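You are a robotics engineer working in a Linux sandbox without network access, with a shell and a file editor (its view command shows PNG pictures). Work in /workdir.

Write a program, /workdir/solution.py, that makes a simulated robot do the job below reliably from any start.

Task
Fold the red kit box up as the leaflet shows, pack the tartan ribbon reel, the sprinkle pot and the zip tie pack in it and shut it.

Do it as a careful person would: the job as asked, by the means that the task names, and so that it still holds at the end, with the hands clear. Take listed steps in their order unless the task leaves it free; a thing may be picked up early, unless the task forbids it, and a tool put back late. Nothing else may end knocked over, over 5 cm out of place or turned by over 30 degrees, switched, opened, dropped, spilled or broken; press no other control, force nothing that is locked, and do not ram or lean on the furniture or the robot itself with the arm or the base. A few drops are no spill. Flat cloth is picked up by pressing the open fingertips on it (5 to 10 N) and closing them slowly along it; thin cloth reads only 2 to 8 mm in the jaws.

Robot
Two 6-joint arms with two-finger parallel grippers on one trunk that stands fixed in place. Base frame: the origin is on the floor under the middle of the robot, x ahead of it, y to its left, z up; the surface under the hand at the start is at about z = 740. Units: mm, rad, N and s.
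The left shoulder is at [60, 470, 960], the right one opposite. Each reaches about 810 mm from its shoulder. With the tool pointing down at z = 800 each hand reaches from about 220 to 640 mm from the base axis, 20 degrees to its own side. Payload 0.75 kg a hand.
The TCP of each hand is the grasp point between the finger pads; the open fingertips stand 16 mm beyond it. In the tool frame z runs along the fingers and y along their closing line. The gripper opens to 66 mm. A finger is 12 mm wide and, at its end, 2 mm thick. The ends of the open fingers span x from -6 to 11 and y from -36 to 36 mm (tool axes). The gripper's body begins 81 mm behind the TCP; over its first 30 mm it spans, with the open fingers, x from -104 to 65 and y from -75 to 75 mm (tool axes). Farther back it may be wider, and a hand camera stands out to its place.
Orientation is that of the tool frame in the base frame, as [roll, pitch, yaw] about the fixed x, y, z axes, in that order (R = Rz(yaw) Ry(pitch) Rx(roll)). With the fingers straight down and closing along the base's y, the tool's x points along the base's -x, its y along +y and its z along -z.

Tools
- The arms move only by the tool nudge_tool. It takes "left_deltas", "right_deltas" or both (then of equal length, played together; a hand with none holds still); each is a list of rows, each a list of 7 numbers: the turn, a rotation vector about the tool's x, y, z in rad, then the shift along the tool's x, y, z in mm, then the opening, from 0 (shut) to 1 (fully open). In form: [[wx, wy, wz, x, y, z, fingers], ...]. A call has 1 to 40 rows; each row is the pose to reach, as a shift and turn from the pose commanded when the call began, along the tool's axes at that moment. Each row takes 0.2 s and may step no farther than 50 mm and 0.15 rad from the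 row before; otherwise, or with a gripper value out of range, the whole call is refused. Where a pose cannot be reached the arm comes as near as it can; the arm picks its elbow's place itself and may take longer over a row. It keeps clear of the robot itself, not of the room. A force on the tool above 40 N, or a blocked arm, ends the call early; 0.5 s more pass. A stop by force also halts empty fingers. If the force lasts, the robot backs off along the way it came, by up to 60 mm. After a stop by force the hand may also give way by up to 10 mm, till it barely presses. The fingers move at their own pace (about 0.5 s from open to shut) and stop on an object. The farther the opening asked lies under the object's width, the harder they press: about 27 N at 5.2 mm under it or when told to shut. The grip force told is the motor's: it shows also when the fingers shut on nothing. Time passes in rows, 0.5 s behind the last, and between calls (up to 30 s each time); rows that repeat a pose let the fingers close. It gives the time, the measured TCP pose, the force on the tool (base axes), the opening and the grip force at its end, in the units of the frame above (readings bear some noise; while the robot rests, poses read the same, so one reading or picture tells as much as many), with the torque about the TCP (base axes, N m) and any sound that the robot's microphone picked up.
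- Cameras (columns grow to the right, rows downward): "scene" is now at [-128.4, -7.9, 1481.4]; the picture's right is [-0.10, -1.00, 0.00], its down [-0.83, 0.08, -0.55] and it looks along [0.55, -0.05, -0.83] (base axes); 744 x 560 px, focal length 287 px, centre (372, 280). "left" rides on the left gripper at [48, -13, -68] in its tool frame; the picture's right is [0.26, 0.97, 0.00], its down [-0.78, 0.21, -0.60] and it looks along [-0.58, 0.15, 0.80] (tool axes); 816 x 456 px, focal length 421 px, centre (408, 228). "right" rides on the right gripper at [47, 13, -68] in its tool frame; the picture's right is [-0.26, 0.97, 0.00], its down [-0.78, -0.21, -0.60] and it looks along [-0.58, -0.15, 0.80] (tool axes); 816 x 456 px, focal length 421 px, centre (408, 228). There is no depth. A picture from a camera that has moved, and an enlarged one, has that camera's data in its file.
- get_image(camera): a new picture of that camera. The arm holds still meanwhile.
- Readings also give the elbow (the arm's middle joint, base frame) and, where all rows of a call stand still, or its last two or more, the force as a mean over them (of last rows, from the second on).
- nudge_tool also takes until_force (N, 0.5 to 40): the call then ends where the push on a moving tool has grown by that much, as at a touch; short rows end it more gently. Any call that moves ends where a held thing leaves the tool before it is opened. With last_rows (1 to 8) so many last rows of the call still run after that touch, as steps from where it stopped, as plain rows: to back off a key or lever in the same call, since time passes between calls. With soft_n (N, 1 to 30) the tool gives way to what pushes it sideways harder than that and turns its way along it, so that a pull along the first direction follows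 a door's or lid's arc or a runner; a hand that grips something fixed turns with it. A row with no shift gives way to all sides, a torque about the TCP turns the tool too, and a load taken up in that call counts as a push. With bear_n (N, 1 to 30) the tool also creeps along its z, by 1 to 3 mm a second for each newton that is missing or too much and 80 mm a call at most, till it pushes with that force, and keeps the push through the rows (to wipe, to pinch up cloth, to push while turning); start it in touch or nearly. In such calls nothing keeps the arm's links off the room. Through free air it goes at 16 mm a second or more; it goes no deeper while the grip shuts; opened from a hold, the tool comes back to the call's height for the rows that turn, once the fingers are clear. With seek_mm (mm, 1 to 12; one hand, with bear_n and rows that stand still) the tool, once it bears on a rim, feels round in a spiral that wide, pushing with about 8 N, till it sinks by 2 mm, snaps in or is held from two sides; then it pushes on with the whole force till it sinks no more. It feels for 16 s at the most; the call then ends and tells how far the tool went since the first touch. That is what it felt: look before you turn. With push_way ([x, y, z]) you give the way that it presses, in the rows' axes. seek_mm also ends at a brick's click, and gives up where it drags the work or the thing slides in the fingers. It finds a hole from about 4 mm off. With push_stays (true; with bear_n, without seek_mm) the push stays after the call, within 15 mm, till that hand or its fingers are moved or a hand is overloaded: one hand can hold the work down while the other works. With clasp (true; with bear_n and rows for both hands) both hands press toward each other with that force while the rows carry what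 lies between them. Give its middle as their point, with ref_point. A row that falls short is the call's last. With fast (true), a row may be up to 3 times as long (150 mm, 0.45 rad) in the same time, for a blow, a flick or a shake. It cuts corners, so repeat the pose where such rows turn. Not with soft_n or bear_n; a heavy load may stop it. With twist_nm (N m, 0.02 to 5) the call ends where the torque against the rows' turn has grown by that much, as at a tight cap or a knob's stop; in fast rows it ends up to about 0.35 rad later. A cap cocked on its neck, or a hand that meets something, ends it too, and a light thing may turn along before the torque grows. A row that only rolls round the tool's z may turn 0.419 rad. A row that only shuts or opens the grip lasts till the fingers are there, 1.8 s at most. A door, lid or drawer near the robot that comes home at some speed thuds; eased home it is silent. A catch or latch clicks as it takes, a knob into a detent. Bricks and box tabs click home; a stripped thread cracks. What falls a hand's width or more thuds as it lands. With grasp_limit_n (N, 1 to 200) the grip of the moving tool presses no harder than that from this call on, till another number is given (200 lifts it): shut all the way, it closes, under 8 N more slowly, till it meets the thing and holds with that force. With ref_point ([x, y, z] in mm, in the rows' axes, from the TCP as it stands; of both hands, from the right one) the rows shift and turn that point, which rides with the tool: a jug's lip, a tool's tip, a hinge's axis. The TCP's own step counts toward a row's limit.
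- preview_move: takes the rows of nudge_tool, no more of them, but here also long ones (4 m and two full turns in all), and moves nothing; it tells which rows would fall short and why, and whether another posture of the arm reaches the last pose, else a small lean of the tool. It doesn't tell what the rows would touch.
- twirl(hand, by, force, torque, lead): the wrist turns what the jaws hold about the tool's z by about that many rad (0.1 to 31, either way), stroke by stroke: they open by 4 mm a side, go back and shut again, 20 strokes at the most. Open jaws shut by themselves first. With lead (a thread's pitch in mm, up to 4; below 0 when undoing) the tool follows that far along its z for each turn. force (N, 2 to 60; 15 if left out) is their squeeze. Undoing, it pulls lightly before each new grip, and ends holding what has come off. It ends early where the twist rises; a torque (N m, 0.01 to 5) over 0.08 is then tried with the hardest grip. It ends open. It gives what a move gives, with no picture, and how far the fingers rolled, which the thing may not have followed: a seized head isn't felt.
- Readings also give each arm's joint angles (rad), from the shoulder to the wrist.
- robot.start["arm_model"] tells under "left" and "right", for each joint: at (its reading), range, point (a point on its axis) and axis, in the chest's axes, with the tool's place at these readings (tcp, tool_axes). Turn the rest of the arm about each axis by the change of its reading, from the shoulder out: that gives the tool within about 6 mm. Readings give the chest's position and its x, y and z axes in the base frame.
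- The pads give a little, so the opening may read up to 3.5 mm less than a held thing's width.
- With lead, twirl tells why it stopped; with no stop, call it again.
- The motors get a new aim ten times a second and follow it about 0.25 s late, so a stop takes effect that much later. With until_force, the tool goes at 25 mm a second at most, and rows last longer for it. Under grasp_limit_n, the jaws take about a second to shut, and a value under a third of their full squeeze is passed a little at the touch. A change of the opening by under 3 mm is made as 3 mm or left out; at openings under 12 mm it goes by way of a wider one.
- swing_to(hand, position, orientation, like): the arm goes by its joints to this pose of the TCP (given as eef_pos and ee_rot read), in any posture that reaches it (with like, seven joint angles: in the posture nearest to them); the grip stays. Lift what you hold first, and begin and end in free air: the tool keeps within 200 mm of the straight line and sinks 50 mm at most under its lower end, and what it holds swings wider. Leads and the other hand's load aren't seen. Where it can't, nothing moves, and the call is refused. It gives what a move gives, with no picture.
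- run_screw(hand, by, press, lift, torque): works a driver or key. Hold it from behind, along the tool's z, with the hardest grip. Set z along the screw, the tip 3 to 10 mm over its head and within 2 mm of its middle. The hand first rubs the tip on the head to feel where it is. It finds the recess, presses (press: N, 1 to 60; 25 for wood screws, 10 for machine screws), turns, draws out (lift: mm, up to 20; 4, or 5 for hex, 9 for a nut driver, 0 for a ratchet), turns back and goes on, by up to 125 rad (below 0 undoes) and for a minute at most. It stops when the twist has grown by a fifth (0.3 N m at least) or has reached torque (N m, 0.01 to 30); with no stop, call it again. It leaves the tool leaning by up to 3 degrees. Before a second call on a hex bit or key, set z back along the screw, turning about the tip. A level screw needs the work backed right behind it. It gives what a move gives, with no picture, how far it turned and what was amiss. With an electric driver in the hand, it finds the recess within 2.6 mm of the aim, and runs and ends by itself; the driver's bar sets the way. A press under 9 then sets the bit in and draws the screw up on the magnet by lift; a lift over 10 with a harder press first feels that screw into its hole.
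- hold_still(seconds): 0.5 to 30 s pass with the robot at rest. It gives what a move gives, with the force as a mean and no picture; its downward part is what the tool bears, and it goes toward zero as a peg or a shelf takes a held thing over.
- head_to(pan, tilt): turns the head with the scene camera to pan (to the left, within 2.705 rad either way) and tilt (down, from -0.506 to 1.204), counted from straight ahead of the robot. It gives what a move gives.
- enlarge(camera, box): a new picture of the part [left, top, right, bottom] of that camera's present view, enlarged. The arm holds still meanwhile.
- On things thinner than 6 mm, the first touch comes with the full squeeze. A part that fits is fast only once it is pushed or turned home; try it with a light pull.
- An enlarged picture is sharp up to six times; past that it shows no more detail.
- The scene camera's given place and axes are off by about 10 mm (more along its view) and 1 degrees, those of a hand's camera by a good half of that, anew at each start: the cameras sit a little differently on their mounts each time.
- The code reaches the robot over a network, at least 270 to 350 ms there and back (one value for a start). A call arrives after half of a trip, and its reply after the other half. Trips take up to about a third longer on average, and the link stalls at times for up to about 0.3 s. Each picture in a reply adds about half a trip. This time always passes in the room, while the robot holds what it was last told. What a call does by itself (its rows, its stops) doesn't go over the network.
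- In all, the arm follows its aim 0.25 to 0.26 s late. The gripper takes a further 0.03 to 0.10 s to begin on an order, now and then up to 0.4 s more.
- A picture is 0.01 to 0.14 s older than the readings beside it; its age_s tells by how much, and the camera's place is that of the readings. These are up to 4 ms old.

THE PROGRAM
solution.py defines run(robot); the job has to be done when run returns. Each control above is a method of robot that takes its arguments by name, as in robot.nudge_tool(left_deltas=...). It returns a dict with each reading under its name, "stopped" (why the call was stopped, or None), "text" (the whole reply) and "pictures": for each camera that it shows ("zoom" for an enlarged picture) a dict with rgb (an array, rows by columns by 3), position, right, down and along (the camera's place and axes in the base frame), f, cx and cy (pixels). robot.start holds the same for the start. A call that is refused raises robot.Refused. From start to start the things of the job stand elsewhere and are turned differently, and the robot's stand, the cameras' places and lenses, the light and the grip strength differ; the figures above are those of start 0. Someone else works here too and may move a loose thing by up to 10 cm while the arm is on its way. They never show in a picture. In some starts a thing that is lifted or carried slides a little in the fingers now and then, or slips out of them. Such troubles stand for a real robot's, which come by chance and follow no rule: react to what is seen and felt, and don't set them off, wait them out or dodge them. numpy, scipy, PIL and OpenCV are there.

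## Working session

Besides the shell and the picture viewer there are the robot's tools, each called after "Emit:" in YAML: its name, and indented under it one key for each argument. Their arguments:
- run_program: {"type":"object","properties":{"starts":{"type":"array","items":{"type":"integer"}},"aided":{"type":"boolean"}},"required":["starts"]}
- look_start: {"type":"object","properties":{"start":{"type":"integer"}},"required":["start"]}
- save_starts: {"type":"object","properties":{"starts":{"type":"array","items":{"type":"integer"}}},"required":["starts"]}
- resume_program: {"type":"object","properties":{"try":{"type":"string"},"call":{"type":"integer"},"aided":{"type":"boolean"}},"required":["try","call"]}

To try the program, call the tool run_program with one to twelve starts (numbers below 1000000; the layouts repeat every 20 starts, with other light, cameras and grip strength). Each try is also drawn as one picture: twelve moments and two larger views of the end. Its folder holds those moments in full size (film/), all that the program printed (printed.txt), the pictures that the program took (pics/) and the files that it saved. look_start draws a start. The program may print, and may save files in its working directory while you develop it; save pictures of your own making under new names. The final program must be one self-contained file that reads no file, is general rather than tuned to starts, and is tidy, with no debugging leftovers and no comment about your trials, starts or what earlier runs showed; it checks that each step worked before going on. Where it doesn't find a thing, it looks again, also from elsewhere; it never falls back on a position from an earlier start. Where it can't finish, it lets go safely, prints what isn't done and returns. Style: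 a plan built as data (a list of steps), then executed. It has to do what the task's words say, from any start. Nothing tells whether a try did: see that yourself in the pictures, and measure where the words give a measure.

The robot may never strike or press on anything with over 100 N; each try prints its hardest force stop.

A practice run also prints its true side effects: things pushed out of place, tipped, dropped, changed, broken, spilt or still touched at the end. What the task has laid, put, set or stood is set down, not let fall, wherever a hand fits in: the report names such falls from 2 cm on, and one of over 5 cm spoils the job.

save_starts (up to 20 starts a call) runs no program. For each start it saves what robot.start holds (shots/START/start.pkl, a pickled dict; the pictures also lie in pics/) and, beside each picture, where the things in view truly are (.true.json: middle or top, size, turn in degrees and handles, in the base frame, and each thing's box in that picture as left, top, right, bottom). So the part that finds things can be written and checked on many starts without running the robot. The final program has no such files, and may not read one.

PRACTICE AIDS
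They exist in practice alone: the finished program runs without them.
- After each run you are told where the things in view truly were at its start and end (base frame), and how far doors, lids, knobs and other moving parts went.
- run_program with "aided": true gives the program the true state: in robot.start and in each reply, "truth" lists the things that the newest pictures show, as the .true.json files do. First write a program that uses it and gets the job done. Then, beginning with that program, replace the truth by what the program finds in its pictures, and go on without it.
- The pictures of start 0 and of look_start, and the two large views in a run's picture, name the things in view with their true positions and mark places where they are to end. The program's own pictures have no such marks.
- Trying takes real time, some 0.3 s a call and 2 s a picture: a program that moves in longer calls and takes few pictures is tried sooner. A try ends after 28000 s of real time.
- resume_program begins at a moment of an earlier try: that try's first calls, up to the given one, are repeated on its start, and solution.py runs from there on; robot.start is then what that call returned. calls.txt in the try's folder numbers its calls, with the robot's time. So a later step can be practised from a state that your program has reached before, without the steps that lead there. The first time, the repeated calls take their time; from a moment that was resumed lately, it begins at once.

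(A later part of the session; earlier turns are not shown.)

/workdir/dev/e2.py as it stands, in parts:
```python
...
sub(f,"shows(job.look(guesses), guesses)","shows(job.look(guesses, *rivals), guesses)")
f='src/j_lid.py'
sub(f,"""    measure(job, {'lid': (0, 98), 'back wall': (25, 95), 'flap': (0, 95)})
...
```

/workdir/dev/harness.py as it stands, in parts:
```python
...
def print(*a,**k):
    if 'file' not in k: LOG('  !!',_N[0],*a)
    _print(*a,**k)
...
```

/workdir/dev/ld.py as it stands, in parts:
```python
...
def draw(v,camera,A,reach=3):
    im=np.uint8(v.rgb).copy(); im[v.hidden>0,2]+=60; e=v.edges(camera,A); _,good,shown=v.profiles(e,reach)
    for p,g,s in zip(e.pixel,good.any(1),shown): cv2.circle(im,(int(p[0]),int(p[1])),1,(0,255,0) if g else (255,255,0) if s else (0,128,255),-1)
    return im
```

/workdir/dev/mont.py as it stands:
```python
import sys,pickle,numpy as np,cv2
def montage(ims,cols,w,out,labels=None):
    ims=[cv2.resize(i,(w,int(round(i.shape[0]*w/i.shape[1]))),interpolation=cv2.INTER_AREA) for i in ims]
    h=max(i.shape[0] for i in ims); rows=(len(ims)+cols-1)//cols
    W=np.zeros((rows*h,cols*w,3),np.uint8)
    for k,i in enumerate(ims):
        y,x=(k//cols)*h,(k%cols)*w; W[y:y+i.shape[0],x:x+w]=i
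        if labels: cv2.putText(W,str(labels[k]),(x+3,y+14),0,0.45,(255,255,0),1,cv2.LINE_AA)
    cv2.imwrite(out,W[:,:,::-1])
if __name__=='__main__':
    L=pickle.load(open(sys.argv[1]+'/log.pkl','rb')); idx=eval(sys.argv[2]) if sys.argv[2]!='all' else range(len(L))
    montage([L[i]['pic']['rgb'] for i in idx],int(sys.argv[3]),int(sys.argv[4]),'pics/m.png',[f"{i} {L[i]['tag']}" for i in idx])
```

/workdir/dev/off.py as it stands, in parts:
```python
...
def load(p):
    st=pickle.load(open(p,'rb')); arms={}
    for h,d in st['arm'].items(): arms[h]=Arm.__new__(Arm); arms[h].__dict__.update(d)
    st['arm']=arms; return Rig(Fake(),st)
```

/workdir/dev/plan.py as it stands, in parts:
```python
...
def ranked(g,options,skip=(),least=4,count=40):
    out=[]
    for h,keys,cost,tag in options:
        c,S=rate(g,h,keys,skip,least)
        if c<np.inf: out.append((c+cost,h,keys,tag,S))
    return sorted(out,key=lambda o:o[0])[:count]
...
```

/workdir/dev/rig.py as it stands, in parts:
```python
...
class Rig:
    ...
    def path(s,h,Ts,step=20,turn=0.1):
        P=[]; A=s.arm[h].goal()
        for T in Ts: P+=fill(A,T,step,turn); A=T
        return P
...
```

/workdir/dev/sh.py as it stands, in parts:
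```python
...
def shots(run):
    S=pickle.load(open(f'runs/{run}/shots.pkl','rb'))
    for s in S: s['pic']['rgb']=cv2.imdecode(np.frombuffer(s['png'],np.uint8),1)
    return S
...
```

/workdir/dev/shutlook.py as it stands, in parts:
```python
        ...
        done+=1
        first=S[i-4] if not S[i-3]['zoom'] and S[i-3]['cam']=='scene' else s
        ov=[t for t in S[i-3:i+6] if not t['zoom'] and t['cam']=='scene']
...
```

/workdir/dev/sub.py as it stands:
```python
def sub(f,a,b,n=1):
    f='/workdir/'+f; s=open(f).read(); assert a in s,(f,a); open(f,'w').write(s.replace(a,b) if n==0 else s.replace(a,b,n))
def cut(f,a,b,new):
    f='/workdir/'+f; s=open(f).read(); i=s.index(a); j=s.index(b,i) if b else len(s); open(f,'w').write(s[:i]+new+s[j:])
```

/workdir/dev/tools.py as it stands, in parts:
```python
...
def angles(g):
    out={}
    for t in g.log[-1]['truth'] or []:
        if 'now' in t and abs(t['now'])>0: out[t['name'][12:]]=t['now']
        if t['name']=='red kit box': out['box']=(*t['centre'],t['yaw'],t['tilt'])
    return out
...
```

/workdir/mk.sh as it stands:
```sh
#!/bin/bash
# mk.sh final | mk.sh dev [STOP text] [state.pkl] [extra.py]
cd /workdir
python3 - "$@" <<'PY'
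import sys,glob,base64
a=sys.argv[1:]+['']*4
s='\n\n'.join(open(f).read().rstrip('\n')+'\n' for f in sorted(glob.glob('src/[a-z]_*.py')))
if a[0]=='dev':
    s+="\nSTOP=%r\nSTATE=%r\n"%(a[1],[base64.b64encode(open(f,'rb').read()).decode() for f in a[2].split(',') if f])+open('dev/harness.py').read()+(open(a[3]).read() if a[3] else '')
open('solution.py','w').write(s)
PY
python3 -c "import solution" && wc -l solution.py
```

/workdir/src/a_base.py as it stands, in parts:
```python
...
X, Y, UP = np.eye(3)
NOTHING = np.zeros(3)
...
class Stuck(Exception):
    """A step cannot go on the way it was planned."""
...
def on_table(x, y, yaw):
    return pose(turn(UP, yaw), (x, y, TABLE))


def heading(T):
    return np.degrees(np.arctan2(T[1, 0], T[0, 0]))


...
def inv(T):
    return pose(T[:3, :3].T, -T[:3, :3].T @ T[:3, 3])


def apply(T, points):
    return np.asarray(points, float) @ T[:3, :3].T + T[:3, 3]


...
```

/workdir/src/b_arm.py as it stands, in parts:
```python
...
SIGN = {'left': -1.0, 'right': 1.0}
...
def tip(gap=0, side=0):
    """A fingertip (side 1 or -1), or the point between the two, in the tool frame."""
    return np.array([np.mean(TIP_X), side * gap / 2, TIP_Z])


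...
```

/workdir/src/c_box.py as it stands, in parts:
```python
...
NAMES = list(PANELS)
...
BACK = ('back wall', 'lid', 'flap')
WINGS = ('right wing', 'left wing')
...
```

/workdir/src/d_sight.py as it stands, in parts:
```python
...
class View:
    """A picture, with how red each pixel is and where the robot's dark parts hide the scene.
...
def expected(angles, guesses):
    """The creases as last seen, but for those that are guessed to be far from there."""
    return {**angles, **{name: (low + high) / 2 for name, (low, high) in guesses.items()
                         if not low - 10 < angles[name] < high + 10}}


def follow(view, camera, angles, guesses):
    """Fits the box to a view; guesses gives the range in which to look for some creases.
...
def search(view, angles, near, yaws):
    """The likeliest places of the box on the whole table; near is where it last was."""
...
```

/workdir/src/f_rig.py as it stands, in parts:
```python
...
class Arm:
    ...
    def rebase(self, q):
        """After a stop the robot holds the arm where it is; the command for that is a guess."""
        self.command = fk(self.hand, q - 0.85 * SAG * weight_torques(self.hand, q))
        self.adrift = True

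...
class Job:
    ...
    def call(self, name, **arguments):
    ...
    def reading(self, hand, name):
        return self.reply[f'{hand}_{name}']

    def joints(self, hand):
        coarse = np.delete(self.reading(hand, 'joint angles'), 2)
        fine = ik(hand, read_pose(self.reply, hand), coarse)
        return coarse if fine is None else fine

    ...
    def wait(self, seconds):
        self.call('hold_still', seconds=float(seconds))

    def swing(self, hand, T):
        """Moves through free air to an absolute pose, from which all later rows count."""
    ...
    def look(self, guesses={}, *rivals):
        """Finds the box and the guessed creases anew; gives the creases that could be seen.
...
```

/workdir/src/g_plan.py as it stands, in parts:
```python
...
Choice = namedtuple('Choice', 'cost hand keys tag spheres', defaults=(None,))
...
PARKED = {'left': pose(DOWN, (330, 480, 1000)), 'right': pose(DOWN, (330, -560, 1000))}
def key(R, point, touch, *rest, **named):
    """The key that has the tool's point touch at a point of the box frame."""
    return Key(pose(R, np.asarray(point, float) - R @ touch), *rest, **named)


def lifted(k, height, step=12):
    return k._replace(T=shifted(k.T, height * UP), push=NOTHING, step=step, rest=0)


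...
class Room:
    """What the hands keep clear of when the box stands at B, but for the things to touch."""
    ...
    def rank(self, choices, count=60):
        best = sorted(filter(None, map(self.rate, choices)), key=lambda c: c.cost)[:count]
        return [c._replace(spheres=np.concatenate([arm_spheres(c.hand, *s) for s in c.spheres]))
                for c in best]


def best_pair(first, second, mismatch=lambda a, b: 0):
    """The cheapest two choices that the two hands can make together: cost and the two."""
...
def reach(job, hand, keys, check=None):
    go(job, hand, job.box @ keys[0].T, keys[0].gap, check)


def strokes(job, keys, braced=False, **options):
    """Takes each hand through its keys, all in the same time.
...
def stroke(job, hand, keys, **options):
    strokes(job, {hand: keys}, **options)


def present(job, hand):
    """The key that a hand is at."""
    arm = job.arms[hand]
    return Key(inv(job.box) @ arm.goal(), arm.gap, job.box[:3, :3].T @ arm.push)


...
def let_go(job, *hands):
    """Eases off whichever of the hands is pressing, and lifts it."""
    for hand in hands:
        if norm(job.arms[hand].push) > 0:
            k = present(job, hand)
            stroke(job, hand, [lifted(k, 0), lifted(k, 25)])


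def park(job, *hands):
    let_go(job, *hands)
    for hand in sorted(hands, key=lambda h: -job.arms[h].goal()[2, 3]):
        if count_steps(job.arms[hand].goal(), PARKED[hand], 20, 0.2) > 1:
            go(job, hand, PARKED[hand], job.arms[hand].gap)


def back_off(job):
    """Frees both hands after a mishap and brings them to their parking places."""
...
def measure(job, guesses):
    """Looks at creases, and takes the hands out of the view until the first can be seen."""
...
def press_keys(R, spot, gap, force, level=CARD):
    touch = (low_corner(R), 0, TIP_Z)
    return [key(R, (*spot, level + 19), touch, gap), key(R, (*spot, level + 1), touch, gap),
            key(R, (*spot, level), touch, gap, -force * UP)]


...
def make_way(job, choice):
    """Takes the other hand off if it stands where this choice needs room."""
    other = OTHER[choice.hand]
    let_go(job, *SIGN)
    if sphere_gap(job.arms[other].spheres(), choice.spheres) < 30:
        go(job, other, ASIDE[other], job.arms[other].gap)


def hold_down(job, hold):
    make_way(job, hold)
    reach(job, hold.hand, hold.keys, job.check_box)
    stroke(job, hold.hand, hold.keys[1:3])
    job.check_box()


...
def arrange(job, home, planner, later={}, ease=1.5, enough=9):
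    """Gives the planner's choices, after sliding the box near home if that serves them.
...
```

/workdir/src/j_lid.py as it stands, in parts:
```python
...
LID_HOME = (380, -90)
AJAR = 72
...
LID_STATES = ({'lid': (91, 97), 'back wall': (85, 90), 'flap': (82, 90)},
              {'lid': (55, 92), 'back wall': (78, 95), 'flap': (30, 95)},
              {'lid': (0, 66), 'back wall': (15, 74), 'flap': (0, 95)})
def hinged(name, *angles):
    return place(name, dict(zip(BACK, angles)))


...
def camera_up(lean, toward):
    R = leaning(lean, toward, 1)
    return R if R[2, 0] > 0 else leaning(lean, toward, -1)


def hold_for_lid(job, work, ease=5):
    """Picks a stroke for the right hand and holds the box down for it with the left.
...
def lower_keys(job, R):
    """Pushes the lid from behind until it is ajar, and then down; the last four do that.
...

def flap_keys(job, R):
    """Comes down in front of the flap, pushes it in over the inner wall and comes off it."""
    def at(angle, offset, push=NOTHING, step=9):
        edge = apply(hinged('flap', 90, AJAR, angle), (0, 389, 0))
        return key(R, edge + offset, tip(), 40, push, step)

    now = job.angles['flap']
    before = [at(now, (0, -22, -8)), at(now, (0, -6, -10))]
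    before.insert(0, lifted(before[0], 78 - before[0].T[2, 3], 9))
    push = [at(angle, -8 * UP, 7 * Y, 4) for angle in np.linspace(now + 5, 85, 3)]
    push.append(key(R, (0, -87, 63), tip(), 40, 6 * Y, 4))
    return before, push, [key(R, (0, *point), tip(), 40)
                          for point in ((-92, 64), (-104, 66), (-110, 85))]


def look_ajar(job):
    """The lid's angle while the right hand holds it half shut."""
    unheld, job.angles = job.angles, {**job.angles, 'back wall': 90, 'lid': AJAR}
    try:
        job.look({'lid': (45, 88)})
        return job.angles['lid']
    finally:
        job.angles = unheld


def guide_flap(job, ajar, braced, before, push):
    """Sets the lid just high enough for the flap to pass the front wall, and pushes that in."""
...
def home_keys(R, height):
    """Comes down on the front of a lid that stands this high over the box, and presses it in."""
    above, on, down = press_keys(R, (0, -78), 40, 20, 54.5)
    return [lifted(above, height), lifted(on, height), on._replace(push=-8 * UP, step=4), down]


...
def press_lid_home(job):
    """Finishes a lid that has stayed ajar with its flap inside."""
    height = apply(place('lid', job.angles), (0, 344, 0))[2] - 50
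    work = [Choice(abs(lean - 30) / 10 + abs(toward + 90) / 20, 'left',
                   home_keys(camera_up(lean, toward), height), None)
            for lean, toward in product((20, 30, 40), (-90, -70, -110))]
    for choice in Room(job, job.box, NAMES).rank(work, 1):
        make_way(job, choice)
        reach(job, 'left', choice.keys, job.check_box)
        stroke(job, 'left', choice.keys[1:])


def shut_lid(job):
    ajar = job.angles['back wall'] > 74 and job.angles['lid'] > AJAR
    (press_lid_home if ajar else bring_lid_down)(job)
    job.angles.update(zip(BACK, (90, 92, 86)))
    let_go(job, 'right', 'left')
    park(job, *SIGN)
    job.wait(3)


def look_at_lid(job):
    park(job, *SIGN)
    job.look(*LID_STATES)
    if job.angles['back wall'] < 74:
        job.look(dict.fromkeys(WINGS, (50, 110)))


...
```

```bash
cd /workdir && cat > /tmp/dbg.py <<'E'
exec(open('/workdir/dev/ld.py').read())
def view_of(s):
    v=View(dict(s['pic'],rgb=cv2.imdecode(np.frombuffer(s['png'],np.uint8),1))); v.camera=v.camera@s['mount']; return v
ims=[]
for r,true in (('168',(331,-128,185)),('171',(365,-71,183))):
    S={s['n']:s for s in pickle.load(open(f'runs/152_start{r}/shots.pkl','rb'))}
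    z,o=view_of(S[424]),view_of(S[425]); s=S[424]
    print(r,s['box'][:2,3].round(),true)
    for opt in LID_STATES:
        A=expected(s['angles'],opt)
        for B in search(o,A,s['box'][:2,3],heading(s['box'])+np.arange(-48,49,4))[:2]+[s['box'],on_table(*true)]:
            f=follow(z,inv(B)@z.camera,s['angles'],opt); C=z.camera@inv(f.camera)
            print('  ',B[:2,3].round(),round(heading(B)%360),'->',C[:2,3].round(),'share %.2f score %.0f'%(f.share,f.score),[round(f.angles[n]) for n in BACK])
        if opt is LID_STATES[0]: ims.append(draw(z,f.camera,f.angles))
cv2.imwrite('/tmp/a.png',np.hstack(ims)[:,:,::-1])
E
python3 /tmp/dbg.py
```

```text
168 [ 304. -130.] (331, -128, 185)
   [ 330. -130.] 186 -> [ 329. -130.] share 0.95 score 697 [88, 97, 82]
   [ 335. -130.] 182 -> [ 329. -130.] share 0.96 score 697 [88, 97, 82]
   [ 304. -130.] 182 -> [ 307. -132.] share 0.55 score 471 [88, 84, 83]
   [ 331. -128.] 185 -> [ 329. -130.] share 0.94 score 695 [87, 98, 82]
   [ 310. -135.] 190 -> [ 308. -137.] share 0.57 score 455 [94, 63, 66]
   [ 310. -135.] 186 -> [ 308. -137.] share 0.56 score 454 [94, 64, 66]
   [ 304. -130.] 182 -> [ 307. -133.] share 0.57 score 470 [89, 71, 65]
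   [ 331. -128.] 185 -> [ 330. -132.] share 0.94 score 704 [89, 101, 66]
   [ 490. -880.] 218 -> [ 490. -880.] share 0.00 score -inf [15, 0, 0]
   [ 490. -880.] 214 -> [ 490. -880.] share 0.00 score -inf [15, 0, 0]
   [ 304. -130.] 182 -> [ 307. -133.] share 0.32 score 319 [78, 65, 87]
   [ 331. -128.] 185 -> [ 330. -130.] share 0.60 score 455 [53, 69, 35]
171 [339. -66.] (365, -71, 183)
   [365. -70.] 182 -> [365. -71.] share 0.97 score 668 [88, 97, 82]
   [365. -70.] 186 -> [365. -71.] share 0.97 score 668 [88, 97, 82]
   [339. -66.] 182 -> [334. -72.] share 0.39 score 301 [88, 90, 82]
   [365. -71.] 183 -> [365. -71.] share 0.96 score 667 [88, 97, 82]
   [360. -70.] 186 -> [365. -70.] share 0.96 score 666 [88, 97, 64]
   [365. -70.] 182 -> [365. -70.] share 0.96 score 666 [88, 97, 64]
   [339. -66.] 182 -> [334. -72.] share 0.38 score 289 [88, 60, 58]
   [365. -71.] 183 -> [365. -70.] share 0.96 score 668 [88, 97, 72]
   [ 480. -785.] 222 -> [ 480. -785.] share 0.00 score -inf [15, 0, 0]
   [ 480. -785.] 218 -> [ 480. -785.] share 0.00 score -inf [15, 0, 0]
   [339. -66.] 182 -> [334. -72.] share 0.26 score 191 [74, 68, 66]
   [365. -71.] 183 -> [365. -71.] share 0.60 score 441 [67, 62, 9]
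```

```bash
cd /workdir && python3 - <<'PY'
import sys; sys.path.insert(0,'/workdir/dev')
from sub import *
sub('dev/shutlook.py',"first=S[i-4] if not S[i-3]['zoom'] and S[i-3]['cam']=='scene' else s","first=S[i-3] if not S[i-2]['zoom'] and S[i-2]['cam']=='scene' else s")
PY
(python3 dev/shutlook.py 152_start{168,162,171} & python3 dev/shutlook.py 107_start13{0,1,2,3,4} & python3 dev/shutlook.py 107_start13{5,6,7,8,9} & python3 dev/shutlook.py 102_start12{0,1,2,3,4} &  python3 dev/shutlook.py 102_start12{5,6,7,8,9} & python3 dev/shutlook.py 108_start139 109_start139 110_start139 111_start139; wait) 2>&1 | sort; grep -A3 "SHUT THE LID try 1" -B3 runs/10[789]_start139/log.txt runs/11[01]_start139/log.txt | grep "bw" | cut -c1-160
```

```text
102_start120 291 moved 7 err [-6.9 -1.1]  b=-2 l=2 f=-1 False
102_start120 299 moved 7 err [-6.9 -0.9]  b=-2 l=2 f=-1 False
102_start121 316 moved 2 err [ 1.9 -1.4]  b=-1 l=1 f=-2 False
102_start121 324 moved 3 err [ 1.9 -1.4]  b=-1 l=1 f=-2 False
102_start122 275 moved 3 err [1.4 3.1]  b=-1 l=3 f=-1 False
102_start122 283 moved 4 err [1.5 3.3]  b=-1 l=4 f=-1 False
102_start123 436 moved 2 err [1.2 2. ]  b=-1 l=3 f=-0 False
102_start123 444 moved 2 err [1.6 1.9]  b=-1 l=4 f=-0 False
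102_start125 314 moved 4 err [ 1.5 -3.3]  b=-1 l=3 f=-1 False
102_start125 416 moved 4 err [ 1.3 -5.3]  b=90 l=93 f?82 True
102_start126 282 moved 8 err [6.8 2.6]  b=-1 l=1 f=-1 False
102_start126 290 moved 7 err [6.5 2.8]  b=-1 l=1 f=-1 False
102_start127 257 moved 8 err [3.9 5.8]  b=-1 l=1 f=-2 False
102_start127 265 moved 7 err [3.8 6. ]  b=-1 l=1 f=-2 False
102_start128 319 FAILED no overview
102_start128 327 FAILED no overview
102_start129 279 moved 5 err [ 4.8 -1.8]  b=-1 l=1 f=-2 False
102_start129 287 moved 5 err [ 4.7 -1.9]  b=-1 l=1 f=-2 False
107_start130 408 moved 4 err [-2.   3.6]  b=-1 l=4 f=-1 False
107_start130 416 moved 4 err [-2.1  3.6]  b=-1 l=4 f=-1 False
107_start131 257 moved 1 err [0.4 1.6]  b=-1 l=3 f=-1 False
107_start131 265 moved 2 err [0.5 1.6]  b=-2 l=4 f=-1 False
107_start132 335 moved 6 err [-5.9 -0.8]  b=-2 l=4 f=-0 False
107_start132 343 moved 6 err [-6.1 -0.8]  b=-2 l=4 f=-0 False
107_start133 319 moved 3 err [ 3.1 -1.2]  b=-2 l=4 f=-0 False
107_start133 327 moved 3 err [ 2.9 -1.2]  b=-2 l=5 f=-0 False
107_start134 271 moved 0 err [-0.3 -0.5]  b=-1 l=3 f=-1 False
107_start134 385 moved 0 err [ 0.4 -1.3]  b=89 l=94 f?82 True
107_start135 296 moved 3 err [2.2 2.3]  b=-1 l=3 f=-1 False
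107_start135 304 moved 3 err [2.1 2.3]  b=-1 l=3 f=-1 False
107_start136 275 moved 5 err [5.1 2.3]  b=-2 l=4 f=-0 False
107_start136 283 moved 5 err [5.  2.3]  b=-2 l=5 f=-0 False
107_start137 291 moved 4 err [3.1 1.9]  b=-2 l=4 f=-1 False
107_start137 299 moved 4 err [3.5 2.1]  b=-2 l=4 f=-1 False
107_start138 266 FAILED no overview
107_start138 274 moved 8 err [8.1 2.1]  b=-3 l=6 f?56 False
107_start139 321 moved 2 err [-1.3 -0.7]  b=-1 l=4 f=-1 False
107_start139 429 moved 20 err [-0.1 -1.9]  b=50 l=56 f=22 False
108_start139 459 moved 13 err [ 1.8 -8.8] search b=52 l=51 f=58 False
108_start139 498 moved 5 err [-0.4 -2. ]  b=52 l=50 f=66 False
109_start139 485 moved 9 err [ 0.6 -2.1]  b=52 l=60 f=56 False
109_start139 550 moved 13 err [ 0.2 -1.7]  b=53 l=58 f=67 False
110_start139 504 moved 5 err [-0.3 -1.9]  b=56 l=55 f=57 False
110_start139 543 moved 4 err [ 0.4 -1.8]  b=52 l=59 f=64 False
111_start139 436 moved 8 err [ 0.2 -2.1]  b=49 l=58 f=-4 False
111_start139 473 moved 4 err [ 0.  -6.9]  b=94 l=92 f=76 True
152_start162 381 moved 0 err [21.5 -5. ]  b=90 l=93 f?82 True
152_start162 382 moved 0 err [-0.3  0. ]  b=90 l=92 f=74 True
152_start168 427 moved 27 err [-1.9 -2. ] search b=88 l=97 f?82 True
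152_start168 440 moved 24 err [-1.5 -2.2] search b=88 l=98 f?82 True
152_start171 427 moved 0 err [25.6 -4.8] search b=88 l=97 f?82 True
152_start171 431 moved 0 err [25.6 -4.7] search b=88 l=101 f?69 True
runs/107_start139/log.txt-  look 443 306 -150 183.7 err 0.4 4.6 0.5 wt?84/89 iw?96/90 bw?50/51 l?56/39 f?22/46
runs/107_start139/log.txt-  look 445 305 -149 183.5 err -0.2 -0.6 0.3 wt?84/89 iw?96/90 bw=37/40 l=42/39 f=46/46
runs/108_start139/log.txt-  look 459 323 -154 187.2 err 1.8 -8.8 -0.0 iw?96/90 bw=52/51 l=51/49 f=58/63
runs/109_start139/log.txt-  look 510 312 -187 186.9 err 0.4 -1.0 0.2 wt?84/89 iw?96/90 bw?50/43 l?60/41 f?-0/47
runs/109_start139/log.txt-  look 512 312 -187 186.9 err 0.1 -0.7 0.2 wt?84/89 iw?96/90 bw=34/38 l=45/41 f=47/46
runs/110_start139/log.txt-  look 504 314 -189 181.2 err -0.3 -1.9 0.1 wt?84/92 iw?96/87 bw=56/54 l=55/57 f=57/59
runs/111_start139/log.txt-  look 449 302 -157 182.8 err 1.0 -8.1 0.3 wt?84/89 iw?96/91 bw?49/29 l?58/40 f?-4/48
runs/111_start139/log.txt-  look 451 302 -156 182.7 err 0.0 -0.6 0.2 wt?84/89 iw?96/91 bw=40/41 l=41/40 f=43/48
```

```bash
cd /workdir && python3 - <<'PY'
import sys; sys.path.insert(0,'/workdir/dev')
from sub import *
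sub('src/j_lid.py',"""        job.look(dict.fromkeys(WINGS, (50, 110)))
""","""        measure(job, LID_STATES[-1])
        job.look(dict.fromkeys(WINGS, (50, 110)))
""")
cut('src/j_lid.py',"    for choice in Room(job, job.box, NAMES).rank(work, 1):","def shut_lid(job):","""    ranked = Room(job, job.box, NAMES).rank(work)
    if not ranked:
        raise Stuck('the left hand finds no posture for it')
    hold_down(job, ranked[0])
    stroke(job, 'left', ranked[0].keys[3:])


""")
PY
sed -n '/^def home_keys/,$p' src/j_lid.py
```

```text
def home_keys(R, height):
    """Comes down on the front of a lid that stands this high over the box, and presses it in."""
    above, on, down = press_keys(R, (0, -78), 40, 20, 54.5)
    return [lifted(above, height), lifted(on, height), on._replace(push=-8 * UP, step=4), down]


def bring_lid_down(job):
    """The right hand brings the lid down while the left guides the flap in behind the front."""
    pusher, guide = hold_for_lid(job, [
        Choice(abs(lean - 48) / 10 + abs(toward - 90) / 30, 'right',
               lower_keys(job, camera_up(lean, toward)), None)
        for lean, toward in product((40, 48, 55), (90, 70, 50))])
    R, held = camera_up(30, guide.tag), present(job, 'left')
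    before, push, out = flap_keys(job, R)
    stroke(job, 'right', pusher.keys[1:-4])
    stroke(job, 'left', [lifted(held, 0), lifted(held, 6), before[0]])
    guide_flap(job, *pusher.keys[-4:-2], before, push)
    stroke(job, 'right', pusher.keys[-2:-1])
    strokes(job, {'right': pusher.keys[-1:], 'left': out[:1]})
    stroke(job, 'left', out[1:] + home_keys(R, 10))


def press_lid_home(job):
    """Finishes a lid that has stayed ajar with its flap inside."""
    height = apply(place('lid', job.angles), (0, 344, 0))[2] - 50
    work = [Choice(abs(lean - 30) / 10 + abs(toward + 90) / 20, 'left',
                   home_keys(camera_up(lean, toward), height), None)
            for lean, toward in product((20, 30, 40), (-90, -70, -110))]
    ranked = Room(job, job.box, NAMES).rank(work)
    if not ranked:
        raise Stuck('the left hand finds no posture for it')
    hold_down(job, ranked[0])
    stroke(job, 'left', ranked[0].keys[3:])


def shut_lid(job):
    ajar = job.angles['back wall'] > 74 and job.angles['lid'] > AJAR
    (press_lid_home if ajar else bring_lid_down)(job)
    job.angles.update(zip(BACK, (90, 92, 86)))
    let_go(job, 'right', 'left')
    park(job, *SIGN)
    job.wait(3)


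def look_at_lid(job):
    park(job, *SIGN)
    job.look(*LID_STATES)
    if job.angles['back wall'] < 74:
        measure(job, LID_STATES[-1])
        job.look(dict.fromkeys(WINGS, (50, 110)))


def lid_is_shut(job):
    return job.angles['lid'] > 85 and job.angles['back wall'] > 84 and job.angles['flap'] > 45
```

```bash
cd /workdir && python3 - <<'PY'
import sys; sys.path.insert(0,'/workdir/dev')
from sub import *
sub('src/j_lid.py',"""    hold_down(job, ranked[0])
    stroke(job, 'left', ranked[0].keys[3:])
""","""    make_way(job, ranked[0])
    reach(job, 'left', ranked[0].keys, job.check_box)
    stroke(job, 'left', ranked[0].keys[1:])
""")
PY
cat > dev/x_jam.py <<'E'

def EXTRA(job):
    job.box=on_table(313,-121,184); job.reply=job.call('hold_still',seconds=0.5)
    for h,a in job.arms.items():
        a.q,a.push,a.gap=job.joints(h),NOTHING,job.reading(h,'opening'); a.rebase(a.q)
    back_off(job); look_at_lid(job)
E
ls runs/152_start179/state_39*.pkl; ./mk.sh dev "" runs/152_start179/state_398.pkl dev/x_jam.py
```

```text
runs/152_start179/state_398.pkl
2572 solution.py
```

Emit:
resume_program:
  try: "149_start179"
  call: 436
  aided: true

```text
start 179: the program ran to its end; ended at 1273 s after 39 calls; force stops 1, the hardest at 43 N; side effects: none; picture: runs/153_start179/film.png
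truly, at the start (base frame, mm): red kit box middle [439.0, -287.0, 741.0], turned 179.0 degrees; tartan ribbon reel middle [375.0, 73.0, 756.0], turned -87.0 degrees; red kit box inside top [439.0, -289.0, 743.0], turned 179.0 degrees; sprinkle pot middle [460.0, 77.0, 757.0], turned -87.0 degrees; zip tie pack middle [544.0, 81.0, 754.0], turned -87.0 degrees; trims tray middle [465.0, 77.0, 746.0], turned -87.0 degrees; red kit box back wall middle [436.0, -414.0, 741.0], turned to -0.0 degrees (shut 90.0, open 0.0); red kit box right side middle [317.0, -284.0, 741.0], turned to 0.0 degrees (shut 90.0, open 0.0); red kit box right back ear middle [314.0, -411.0, 741.0], turned to 0.0 degrees (shut 90.0, open 0.0); red kit box inner wall middle [444.0, -103.0, 741.0], turned to 0.0 degrees (shut 90.0, open 0.0); red kit box left side middle [561.0, -290.0, 741.0], turned to 0.0 degrees (shut 90.0, open 0.0); red kit box front wall middle [442.0, -160.0, 741.0], turned to -0.0 degrees (shut 90.0, open 0.0); red kit box wall top middle [443.0, -131.0, 741.0], turned to -0.0 degrees (shut 90.0, open 0.0); red kit box right front ear middle [320.0, -156.0, 741.0], turned to -0.0 degrees (shut 90.0, open 0.0); red kit box left back ear middle [558.0, -417.0, 741.0], turned to 0.0 degrees (shut 90.0, open 0.0); leaflet middle [707.0, -277.0, 873.0], turned -90.0 degrees
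truly, at the end (base frame, mm): red kit box middle [307.0, -121.0, 741.0], turned -179.0 degrees; towel middle [530.0, 283.0, 761.0], its own corners [[664.0, 297.0, 742.0], [591.0, 345.0, 741.0], [395.0, 219.0, 763.0], [521.0, 298.0, 783.0]], 21% lying open; red kit box back wall middle [309.0, -223.0, 767.0], turned to 87.6 degrees (shut 90.0, open 0.0); red t-shirt middle [574.0, -853.0, 772.0], its own corners (two of the hem, then the upper outer ends) [[570.0, -774.0, 741.0], [578.0, -846.0, 741.0], [476.0, -902.0, 741.0], [651.0, -798.0, 741.0]], the middle of its top edge [551.0, -937.0, 745.0], 21% lying open
truly, parts that move: red kit box back wall turns from 90 (shut) to 0 (open) degrees: -0 at the start, -0 to 89.7 on the way, 87.6 at the end; red kit box right side turns from 90 (shut) to 0 (open) degrees: 0 at the start, 0 to 90.2 on the way, 90.2 at the end; red kit box right back ear turns from 90 (shut) to 0 (open) degrees: 0 at the start, 0 to 90 on the way, 89.5 at the end; red kit box inner wall turns from 90 (shut) to 0 (open) degrees: 0 at the start, 0 to 87.7 on the way, 87.7 at the end; red kit box left side turns from 90 (shut) to 0 (open) degrees: 0 at the start, 0 to 90.9 on the way, 90.8 at the end; red kit box front wall turns from 90 (shut) to 0 (open) degrees: -0 at the start, -0 to 89.5 on the way, 89.5 at the end; red kit box wall top turns from 90 (shut) to 0 (open) degrees: -0 at the start, -0 to 91.6 on the way, 91.5 at the end; red kit box right front ear turns from 90 (shut) to 0 (open) degrees: -0 at the start, -0 to 89.6 on the way, 89.6 at the end
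```

```bash
cd /workdir; cut -c1-170 runs/153_start179/log.txt; tail -12 runs/153_start179/detail.txt | cut -c1-170; cp -r src dev/keep/src_154; ./mk.sh final; awk 'length>100' solution.py | wc -l
```

```text
  look 411 305 -120 181.5 err -1.3 -1.9 0.0 wt?84/92 iw?96/88 bw=53/51 l=47/48 f=64/66
  look 412 304 -121 181.5 err -2.1 -2.1 0.1 wt?84/92 iw?96/88 bw=54/51 l=46/48 f=71/66
  look 413 305 -120 181.4 err -1.5 -1.9 0.0 wt?84/92 iw?96/88 rw=90/93 lw=93/92
SHUT THE LID try 0 call 413 t 1209
  plan 413 r 1.9 None l 2.2 -90 cpu 0.5
  look 415 306 -122 181.5 err -0.7 -3.3 0.2 wt?84/92 iw?96/88
  look 418 305 -120 181.7 err -1.2 -3.2 0.2 wt?84/92 iw?96/88
  look 423 306 -117 181.6 err -0.5 -1.2 0.1 wt?84/92 iw?96/88 l=75/75
  look 425 306 -117 181.6 err -0.5 -1.3 0.2 wt?84/92 iw?96/88 l=72/73
  look 428 305 -117 181.5 err -1.1 -1.2 0.0 wt?84/92 iw?96/88 l=69/69 f?71/105
  look 437 305 -123 181.3 err -1.6 -2.2 0.2 wt?84/92 iw?96/88 bw=89/88 l=96/94 f?72/86
END 437 t 1272 cpu 7
427 nudg t1245 | l9 at 1 -84 64 short -1 -3 -1 push -0 6 0 F 4 -12 1 gap 40 grip 0.2 | r9 at -2 46 79 short 2 1 -0 push -0 -2 -8 F -1 2 2 gap 0 grip 20.0
  look 428 305 -117 181.5 err -1.1 -1.2 0.0 wt?84/92 iw?96/88 l=69/69 f?71/105
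429 nudg t1248 | l0 at 2 -84 61 short -2 -3 2 push -0 6 0 F 4 -11 -1 gap 40 grip 0.3 | r5 at -2 44 69 short 2 -0 0 push 0 -2 -9 F 2 7 15 gap 0 grip 19.2
430 nudg t1250 | l5 at -2 -93 62 short 2 1 2 push 0 0 0 F -6 10 -5 gap 40 grip 0.1 | r5 at 0 44 56 short -0 -2 5 push -0 -1 -12 F -1 1 6 gap 0 grip 19.3
431 nudg t1254 | l18 at 4 -79 49 short -4 6 8 push 0 0 -20 F -3 -0 26 gap 40 grip 0.0 | r0 at -0 44 56 short 0 -2 5 push -0 -1 -12 F 1 3 8 gap 0 grip 20.0
432 nudg t1256 | l0 at 4 -79 49 short -4 6 8 push 0 0 -20 F -3 1 25 gap 40 grip 0.0 | r5 at 1 42 87 short -1 1 -1 push 0 0 0 F 1 -1 -7 gap 0 grip 19.9
433 nudg t1258 | l7 at -0 -72 81 short 0 -1 1 push 0 0 0 F 0 1 -6 gap 40 grip 0.1
434 nudg t1262 | r18 at -13 442 247 short 2 1 -2 push 0 0 0 F -2 -0 -6 gap 0 grip 19.8
435 nudg t1268 | l24 at -37 -595 242 short -0 -1 2 push 0 0 0 F -9 1 0 gap 40 grip 0.0
436 hold t1272
  look 437 305 -123 181.3 err -1.6 -2.2 0.2 wt?84/92 iw?96/88 bw=89/88 l=96/94 f?72/86
END 437 t 1272 cpu 7
2446 solution.py
0
```

```bash
cd /workdir && cat > dev/x_jam.py <<'E'

def EXTRA(job):
    job.box=on_table(313,-121,184); job.reply=job.call('hold_still',seconds=0.5)
    for h,a in job.arms.items():
        a.q,a.push,a.gap=job.joints(h),NOTHING,job.reading(h,'opening'); a.rebase(a.q); job.swing(h,PARKED[h])
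    look_at_lid(job)
E
./mk.sh dev "" runs/152_start179/state_398.pkl dev/x_jam.py
```

```text
2572 solution.py
```

Emit:
resume_program:
  try: "149_start179"
  call: 446
  aided: true

```text
start 179: the program ran to its end; ended at 1349 s after 62 calls; force stops 6, the hardest at 49 N; side effects: none; picture: runs/154_start179/film.png
truly, at the start (base frame, mm): red kit box middle [439.0, -287.0, 741.0], turned 179.0 degrees; tartan ribbon reel middle [375.0, 73.0, 756.0], turned -87.0 degrees; red kit box inside top [439.0, -289.0, 743.0], turned 179.0 degrees; sprinkle pot middle [460.0, 77.0, 757.0], turned -87.0 degrees; zip tie pack middle [544.0, 81.0, 754.0], turned -87.0 degrees; trims tray middle [465.0, 77.0, 746.0], turned -87.0 degrees; red kit box back wall middle [436.0, -414.0, 741.0], turned to -0.0 degrees (shut 90.0, open 0.0); red kit box right side middle [317.0, -284.0, 741.0], turned to 0.0 degrees (shut 90.0, open 0.0); red kit box right back ear middle [314.0, -411.0, 741.0], turned to 0.0 degrees (shut 90.0, open 0.0); red kit box inner wall middle [444.0, -103.0, 741.0], turned to 0.0 degrees (shut 90.0, open 0.0); red kit box left side middle [561.0, -290.0, 741.0], turned to 0.0 degrees (shut 90.0, open 0.0); red kit box front wall middle [442.0, -160.0, 741.0], turned to -0.0 degrees (shut 90.0, open 0.0); red kit box wall top middle [443.0, -131.0, 741.0], turned to -0.0 degrees (shut 90.0, open 0.0); red kit box right front ear middle [320.0, -156.0, 741.0], turned to -0.0 degrees (shut 90.0, open 0.0); red kit box left back ear middle [558.0, -417.0, 741.0], turned to 0.0 degrees (shut 90.0, open 0.0); leaflet middle [707.0, -277.0, 873.0], turned -90.0 degrees
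truly, at the end (base frame, mm): red kit box middle [285.0, -112.0, 742.0], turned -180.0 degrees; tartan ribbon reel middle [319.0, -145.0, 756.0], turned -166.0 degrees; sprinkle pot middle [320.0, -77.0, 756.0], turned -141.0 degrees; zip tie pack middle [245.0, -128.0, 753.0], turned -90.0 degrees; towel middle [530.0, 283.0, 761.0], its own corners [[664.0, 297.0, 742.0], [591.0, 345.0, 741.0], [395.0, 219.0, 763.0], [521.0, 298.0, 783.0]], 21% lying open; red kit box back wall middle [285.0, -215.0, 767.0], turned to 86.5 degrees (shut 90.0, open 0.0); red t-shirt middle [574.0, -853.0, 772.0], its own corners (two of the hem, then the upper outer ends) [[570.0, -774.0, 741.0], [578.0, -846.0, 741.0], [476.0, -902.0, 741.0], [651.0, -798.0, 741.0]], the middle of its top edge [551.0, -937.0, 745.0], 21% lying open
truly, parts that move: red kit box back wall turns from 90 (shut) to 0 (open) degrees: -0 at the start, -0.3 to 90.6 on the way, 86.5 at the end; red kit box right side turns from 90 (shut) to 0 (open) degrees: 0 at the start, 0 to 160.1 on the way, 90.2 at the end; red kit box right back ear turns from 90 (shut) to 0 (open) degrees: 0 at the start, -71.9 to 108.2 on the way, 89.4 at the end; red kit box inner wall turns from 90 (shut) to 0 (open) degrees: 0 at the start, 0 to 103.5 on the way, 84.2 at the end; red kit box left side turns from 90 (shut) to 0 (open) degrees: 0 at the start, 0 to 162.2 on the way, 90.9 at the end; red kit box front wall turns from 90 (shut) to 0 (open) degrees: -0 at the start, -0 to 90.5 on the way, 89.5 at the end; red kit box wall top turns from 90 (shut) to 0 (open) degrees: -0 at the start, -0.1 to 97.4 on the way, 95 at the end; red kit box right front ear turns from 90 (shut) to 0 (open) degrees: -0 at the start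, -71.5 to 120.1 on the way, 89.6 at the end
Trying to shut the lid: a hand was blocked.
Trying to shut the lid: a hand was blocked.
Trying to shut the lid: a hand was blocked.
Trying to shut the lid: a hand was blocked.
Trying to shut the lid: a hand was blocked.
NOT DONE shut the lid
```

```bash
cd /workdir; cut -c1-170 runs/154_start179/log.txt; tail -14 runs/154_start179/detail.txt | cut -c1-170
```

```text
  look 403 305 -122 181.0 err -2.2 -2.4 0.4 wt?84/90 iw?96/89 bw=89/86 l=79/3 f=77/51
SHUT THE LID try 0 call 403 t 1210
  look 405 307 -122 181.0 err -0.1 -2.5 0.2 wt?84/92 iw?96/88 f?77/89
   # 407 a hand was blocked stopped in row 15 (left hand): the force on the tool passed its limit at 40 N (the readings are from after the stop); the commanded pose is no
  !! 407 Trying to shut the lid: a hand was blocked.
  look 414 292 -120 181.5 err -3.2 -3.1 0.4 wt?84/95 iw?96/84 bw=90/86 l=78/81 f=78/89
SHUT THE LID try 1 call 414 t 1237
  look 416 292 -120 181.5 err -2.8 -3.7 0.1 wt?84/95 iw?96/84 f?78/89
   # 418 a hand was blocked stopped in row 15 (left hand): the force on the tool passed its limit at 41 N (the readings are from after the stop); the commanded pose is no
  !! 418 Trying to shut the lid: a hand was blocked.
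  look 425 291 -119 181.5 err -2.9 -2.7 0.3 wt?84/95 iw?96/84 bw=89/86 l=79/81 f=78/89
SHUT THE LID try 2 call 425 t 1264
  look 427 292 -120 181.3 err -2.6 -3.5 0.2 wt?84/95 iw?96/84 f?78/89
   # 429 a hand was blocked stopped in row 16 (left hand): the force on the tool passed its limit at 49 N (the readings are from after the stop); the commanded pose is no
  !! 429 Trying to shut the lid: a hand was blocked.
  look 436 284 -116 181.6 err -3.2 -2.7 0.5 wt?84/95 iw?96/84 bw=89/86 l=79/81 f=78/89
SHUT THE LID try 3 call 436 t 1291
  look 438 284 -117 181.6 err -2.5 -3.4 0.2 wt?84/95 iw?96/84 f?78/89
   # 440 a hand was blocked stopped in row 15 (left hand): the force on the tool passed its limit at 41 N (the readings are from after the stop); the commanded pose is no
  !! 440 Trying to shut the lid: a hand was blocked.
  look 447 283 -115 180.9 err -3.4 -2.4 0.3 wt?84/95 iw?96/84 bw=89/86 l=79/81 f=78/89
SHUT THE LID try 4 call 447 t 1318
  look 449 283 -115 180.8 err -2.9 -2.4 0.1 wt?84/95 iw?96/84 f?78/89
   # 451 a hand was blocked stopped in row 15 (left hand): the force on the tool passed its limit at 46 N (the readings are from after the stop); the commanded pose is no
  !! 451 Trying to shut the lid: a hand was blocked.
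  look 458 282 -114 180.5 err -3.1 -2.0 0.5 wt?84/95 iw?96/84 bw=89/86 l=79/81 f=78/89
  !! 458 NOT DONE shut the lid
END 460 t 1349 cpu 19
450 nudg t1328 | l1 at 0 -73 120 short -0 -0 -1 push 0 0 0 F 4 -8 2 gap 40 grip 0.1
   # 451 a hand was blocked stopped in row 15 (left hand): the force on the tool passed its limit at 46 N (the readings are from after the stop); the commanded pose is no
  !! 451 Trying to shut the lid: a hand was blocked.
452 nudg t1335 | l9 at 0 -89 128 short -1 1 3 push 0 0 0 F -5 10 -5 gap 66 grip 0.1
453 nudg t1340 | l22 at -55 -594 247 short 1 1 -3 push 0 0 0 F -10 -0 1 gap 66 grip 0.1
454 swin t1341 | l0 at -52 -595 246 short -2 1 -1 push 0 0 0 F -7 1 2 gap 66 grip 0.0
455 nudg t1342 | l1 at -52 -595 246 short -2 1 -1 push 0 0 0 F -7 0 2 gap 66 grip 0.1
456 swin t1344 | l0 at -52 -595 246 short -2 1 -1 push 0 0 0 F -7 2 1 gap 66 grip 0.0
457 swin t1345 | r0 at -38 445 245 short -0 1 -1 push 0 0 0 F -1 -1 -6 gap 66 grip 0.1
  look 458 282 -114 180.5 err -3.1 -2.0 0.5 wt?84/95 iw?96/84 bw=89/86 l=79/81 f=78/89
  !! 458 NOT DONE shut the lid
459 swin t1348 | l0 at -49 -594 245 short -2 1 -1 push 0 0 0 F -4 -1 1 gap 66 grip 0.1
460 swin t1349 | r0 at -43 447 247 short 0 0 -2 push 0 0 0 F -1 0 -4 gap 66 grip 0.0
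END 460 t 1349 cpu 19
```

```bash
cd /workdir && python3 - <<'PY'
import sys; sys.path.insert(0,'/workdir/dev')
from sub import *
cut('src/j_lid.py','def flap_keys(job, R):','def look_ajar(job):','''def front_key(R, y, z, *rest):
    """The key for the left fingertips at the middle of the box's front."""
    return key(R, (0, y, z), tip(), 40, *rest)


def flap_keys(job, R):
    """Comes down in front of the flap and pushes it in over the inner wall."""
    def at(angle, offset, push=NOTHING, step=9):
        edge = apply(hinged('flap', 90, AJAR, angle), (0, 389, 0))
        return key(R, edge + offset, tip(), 40, push, step)

    now = job.angles['flap']
    before = [at(now, (0, -22, -8)), at(now, (0, -6, -10))]
    before.insert(0, lifted(before[0], 78 - before[0].T[2, 3], 9))
    push = [at(angle, -8 * UP, 7 * Y, 4) for angle in np.linspace(now + 5, 85, 3)]
    return before, push + [front_key(R, -87, 63, 6 * Y, 4)]


''')
cut('src/j_lid.py','def home_keys(R, height):','def look_at_lid(job):','''def lower_lid(job, work):
    """Brings an open lid down until its flap enters; gives the two hands' choices."""
    pusher, guide = hold_for_lid(job, work)
    held, (before, push) = present(job, 'left'), flap_keys(job, camera_up(30, guide.tag))
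    stroke(job, 'right', pusher.keys[1:-4])
    stroke(job, 'left', [lifted(held, 0), lifted(held, 6), before[0]])
    guide_flap(job, *pusher.keys[-4:-2], before, push)
    stroke(job, 'right', pusher.keys[-2:-1])
    return pusher, guide


def free_flap(job, work):
    """Holds a lid that stands ajar and pushes its flap off the inner wall; gives the choices."""
    def planner(B):
        room = Room(job, B, NAMES)
        return best_pair(room.rank(pushers), room.rank(guides))

    pushers = [c._replace(keys=[lifted(c.keys[-2], 35), lifted(c.keys[-2], 10), *c.keys[-2:]])
               for c in work]
    way = ((-118, 95), (-112, 63), (-87, 63, 6 * Y, 4))
    guides = [Choice(abs(toward + 90) / 10, 'left',
                     [front_key(camera_up(30, toward), *point) for point in way], toward)
              for toward in (-90, -80, -100)]
    pusher, guide = arrange(job, LID_HOME, planner, ease=20)
    hold_down(job, pusher)
    reach(job, 'left', guide.keys)
    stroke(job, 'left', guide.keys[1:])
    return pusher, guide


def shut_lid(job):
    """The right hand brings the lid down while the left guides the flap in behind the front.

    The left has to give way before the lid can go home.
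    """
    caught = job.angles['back wall'] > 74 and job.angles['lid'] > AJAR
    pusher, guide = (free_flap if caught else lower_lid)(job, [
        Choice(abs(lean - 48) / 10 + abs(toward - 90) / 30, 'right',
               lower_keys(job, camera_up(lean, toward)), None)
        for lean, toward in product((40, 48, 55), (90, 70, 50))])
    R = camera_up(30, guide.tag)
    strokes(job, {'right': pusher.keys[-1:], 'left': [front_key(R, -92, 64)]})
    above, *press = press_keys(R, (0, -78), 40, 20, 54.5)
    stroke(job, 'left', [front_key(R, -104, 66), front_key(R, -110, 85), lifted(above, 10), *press])
    job.angles.update(zip(BACK, (90, 92, 86)))
    let_go(job, 'right', 'left')
    park(job, *SIGN)
    job.wait(3)


''')
PY
awk 'length>100' src/*.py; ./mk.sh dev "" runs/152_start179/state_398.pkl dev/x_jam.py
```

```text
2580 solution.py
```

Emit:
resume_program:
  try: "149_start179"
  call: 446
  aided: true

```text
start 179: the program ran to its end; ended at 1257 s after 20 calls; force stops 0; side effects: none; picture: runs/155_start179/film.png
truly, at the start (base frame, mm): red kit box middle [439.0, -287.0, 741.0], turned 179.0 degrees; tartan ribbon reel middle [375.0, 73.0, 756.0], turned -87.0 degrees; red kit box inside top [439.0, -289.0, 743.0], turned 179.0 degrees; sprinkle pot middle [460.0, 77.0, 757.0], turned -87.0 degrees; zip tie pack middle [544.0, 81.0, 754.0], turned -87.0 degrees; trims tray middle [465.0, 77.0, 746.0], turned -87.0 degrees; red kit box back wall middle [436.0, -414.0, 741.0], turned to -0.0 degrees (shut 90.0, open 0.0); red kit box right side middle [317.0, -284.0, 741.0], turned to 0.0 degrees (shut 90.0, open 0.0); red kit box right back ear middle [314.0, -411.0, 741.0], turned to 0.0 degrees (shut 90.0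, open 0.0); red kit box inner wall middle [444.0, -103.0, 741.0], turned to 0.0 degrees (shut 90.0, open 0.0); red kit box left side middle [561.0, -290.0, 741.0], turned to 0.0 degrees (shut 90.0, open 0.0); red kit box front wall middle [442.0, -160.0, 741.0], turned to -0.0 degrees (shut 90.0, open 0.0); red kit box wall top middle [443.0, -131.0, 741.0], turned to -0.0 degrees (shut 90.0, open 0.0); red kit box right front ear middle [320.0, -156.0, 741.0], turned to -0.0 degrees (shut 90.0, open 0.0); red kit box left back ear middle [558.0, -417.0, 741.0], turned to 0.0 degrees (shut 90.0, open 0.0); leaflet middle [707.0, -277.0, 873.0], turned -90.0 degrees
truly, at the end (base frame, mm): towel middle [530.0, 283.0, 761.0], its own corners [[664.0, 297.0, 742.0], [591.0, 345.0, 741.0], [395.0, 219.0, 763.0], [521.0, 298.0, 783.0]], 21% lying open; red kit box back wall middle [309.0, -228.0, 767.0], turned to 87.7 degrees (shut 90.0, open 0.0); red t-shirt middle [574.0, -853.0, 772.0], its own corners (two of the hem, then the upper outer ends) [[570.0, -774.0, 741.0], [578.0, -846.0, 741.0], [476.0, -902.0, 741.0], [651.0, -798.0, 741.0]], the middle of its top edge [551.0, -937.0, 745.0], 21% lying open
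truly, parts that move: red kit box back wall turns from 90 (shut) to 0 (open) degrees: -0 at the start, -0 to 90.5 on the way, 87.7 at the end; red kit box right side turns from 90 (shut) to 0 (open) degrees: 0 at the start, 0 to 90.2 on the way, 90.2 at the end; red kit box right back ear turns from 90 (shut) to 0 (open) degrees: 0 at the start, 0 to 90 on the way, 89.7 at the end; red kit box inner wall turns from 90 (shut) to 0 (open) degrees: 0 at the start, 0 to 87.6 on the way, 87.6 at the end; red kit box left side turns from 90 (shut) to 0 (open) degrees: 0 at the start, 0 to 90.9 on the way, 90.9 at the end; red kit box front wall turns from 90 (shut) to 0 (open) degrees: -0 at the start, -0 to 89.5 on the way, 89.5 at the end; red kit box wall top turns from 90 (shut) to 0 (open) degrees: -0 at the start, -0 to 91.6 on the way, 91.6 at the end; red kit box right front ear turns from 90 (shut) to 0 (open) degrees: -0 at the start, -0 to 89.6 on the way, 89.6 at the end
```

```bash
cd /workdir; cut -c1-190 runs/155_start179/detail.txt | head -50
```

```text
400 hold t1208
401 swin t1209 | l0 at -57 -599 243 short 0 0 1 push 0 0 0 F 8 1 -2 gap 66 grip 0.1
402 swin t1210 | r0 at 17 439 243 short -1 -0 1 push 0 0 0 F 1 1 5 gap 66 grip 0.2
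  look 403 305 -122 181.0 err -2.1 -2.3 0.4 wt?84/90 iw?96/89 bw=89/86 l=80/3 f=77/51
SHUT THE LID try 0 call 403 t 1210
  plan 403 r 1.9 None l 0.1 -90 cpu 0.0
404 nudg t1218 | r16 at -0 46 101 short 0 -2 4 push 0 0 0 F -2 -0 4 gap 0 grip 18.5
  look 405 306 -121 181.1 err -0.5 -1.4 0.3 wt?84/92 iw?96/88 f=77/89
406 nudg t1219 | r1 at 2 46 100 short -1 -1 5 push 0 0 0 F -1 1 4 gap 0 grip 18.4
407 nudg t1222 | r8 at 4 45 70 short -4 -1 -0 push -0 -2 -9 F 5 4 17 gap 0 grip 19.0
  look 408 307 -121 181.1 err 0.2 -1.4 0.2 wt?84/92 iw?96/88 f=77/91
409 nudg t1228 | l23 at 1 -117 95 short -1 -1 0 push 0 0 0 F 4 -9 3 gap 40 grip 0.1 | r0 at 5 44 70 short -4 -0 -0 push 0 -2 -9 F 4 4 17 gap 0 grip 19.0
410 nudg t1231 | l13 at 1 -82 68 short -1 -5 -5 push -0 6 0 F 5 -11 2 gap 40 grip 0.2 | r0 at 6 47 62 short -6 -3 7 push 0 -2 -9 F -1 -0 4 gap 0 grip 19.1
411 nudg t1233 | l5 at 0 -92 64 short -0 0 0 push 0 0 0 F -6 11 -4 gap 40 grip 0.0 | r5 at 5 43 56 short -5 -1 5 push -0 -1 -12 F 8 5 14 gap 0 grip 19.0
412 nudg t1238 | l20 at 3 -78 49 short -3 5 8 push 0 0 -20 F -5 5 22 gap 40 grip 0.5 | r0 at 4 43 56 short -4 -1 5 push -0 -1 -12 F 7 3 13 gap 0 grip 18.4
413 nudg t1240 | l0 at 3 -78 49 short -3 5 8 push 0 0 -20 F -4 5 21 gap 40 grip 0.1 | r5 at 1 40 86 short -1 2 -0 push 0 0 0 F 1 -0 -6 gap 0 grip 18.8
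414 nudg t1242 | l7 at 0 -73 81 short -0 -1 1 push 0 0 0 F 0 1 -6 gap 40 grip 0.1
415 nudg t1247 | r18 at -14 438 244 short 1 1 0 push 0 0 0 F -2 -0 -6 gap 0 grip 18.5
416 nudg t1252 | l24 at -32 -599 243 short 0 -1 1 push 0 0 0 F -8 0 0 gap 40 grip 0.1
417 hold t1256
  look 418 307 -127 181.0 err -1.1 -1.6 0.4 wt?84/92 iw?96/88 bw=89/88 l=97/94 f?82/86
END 418 t 1256 cpu 6
```

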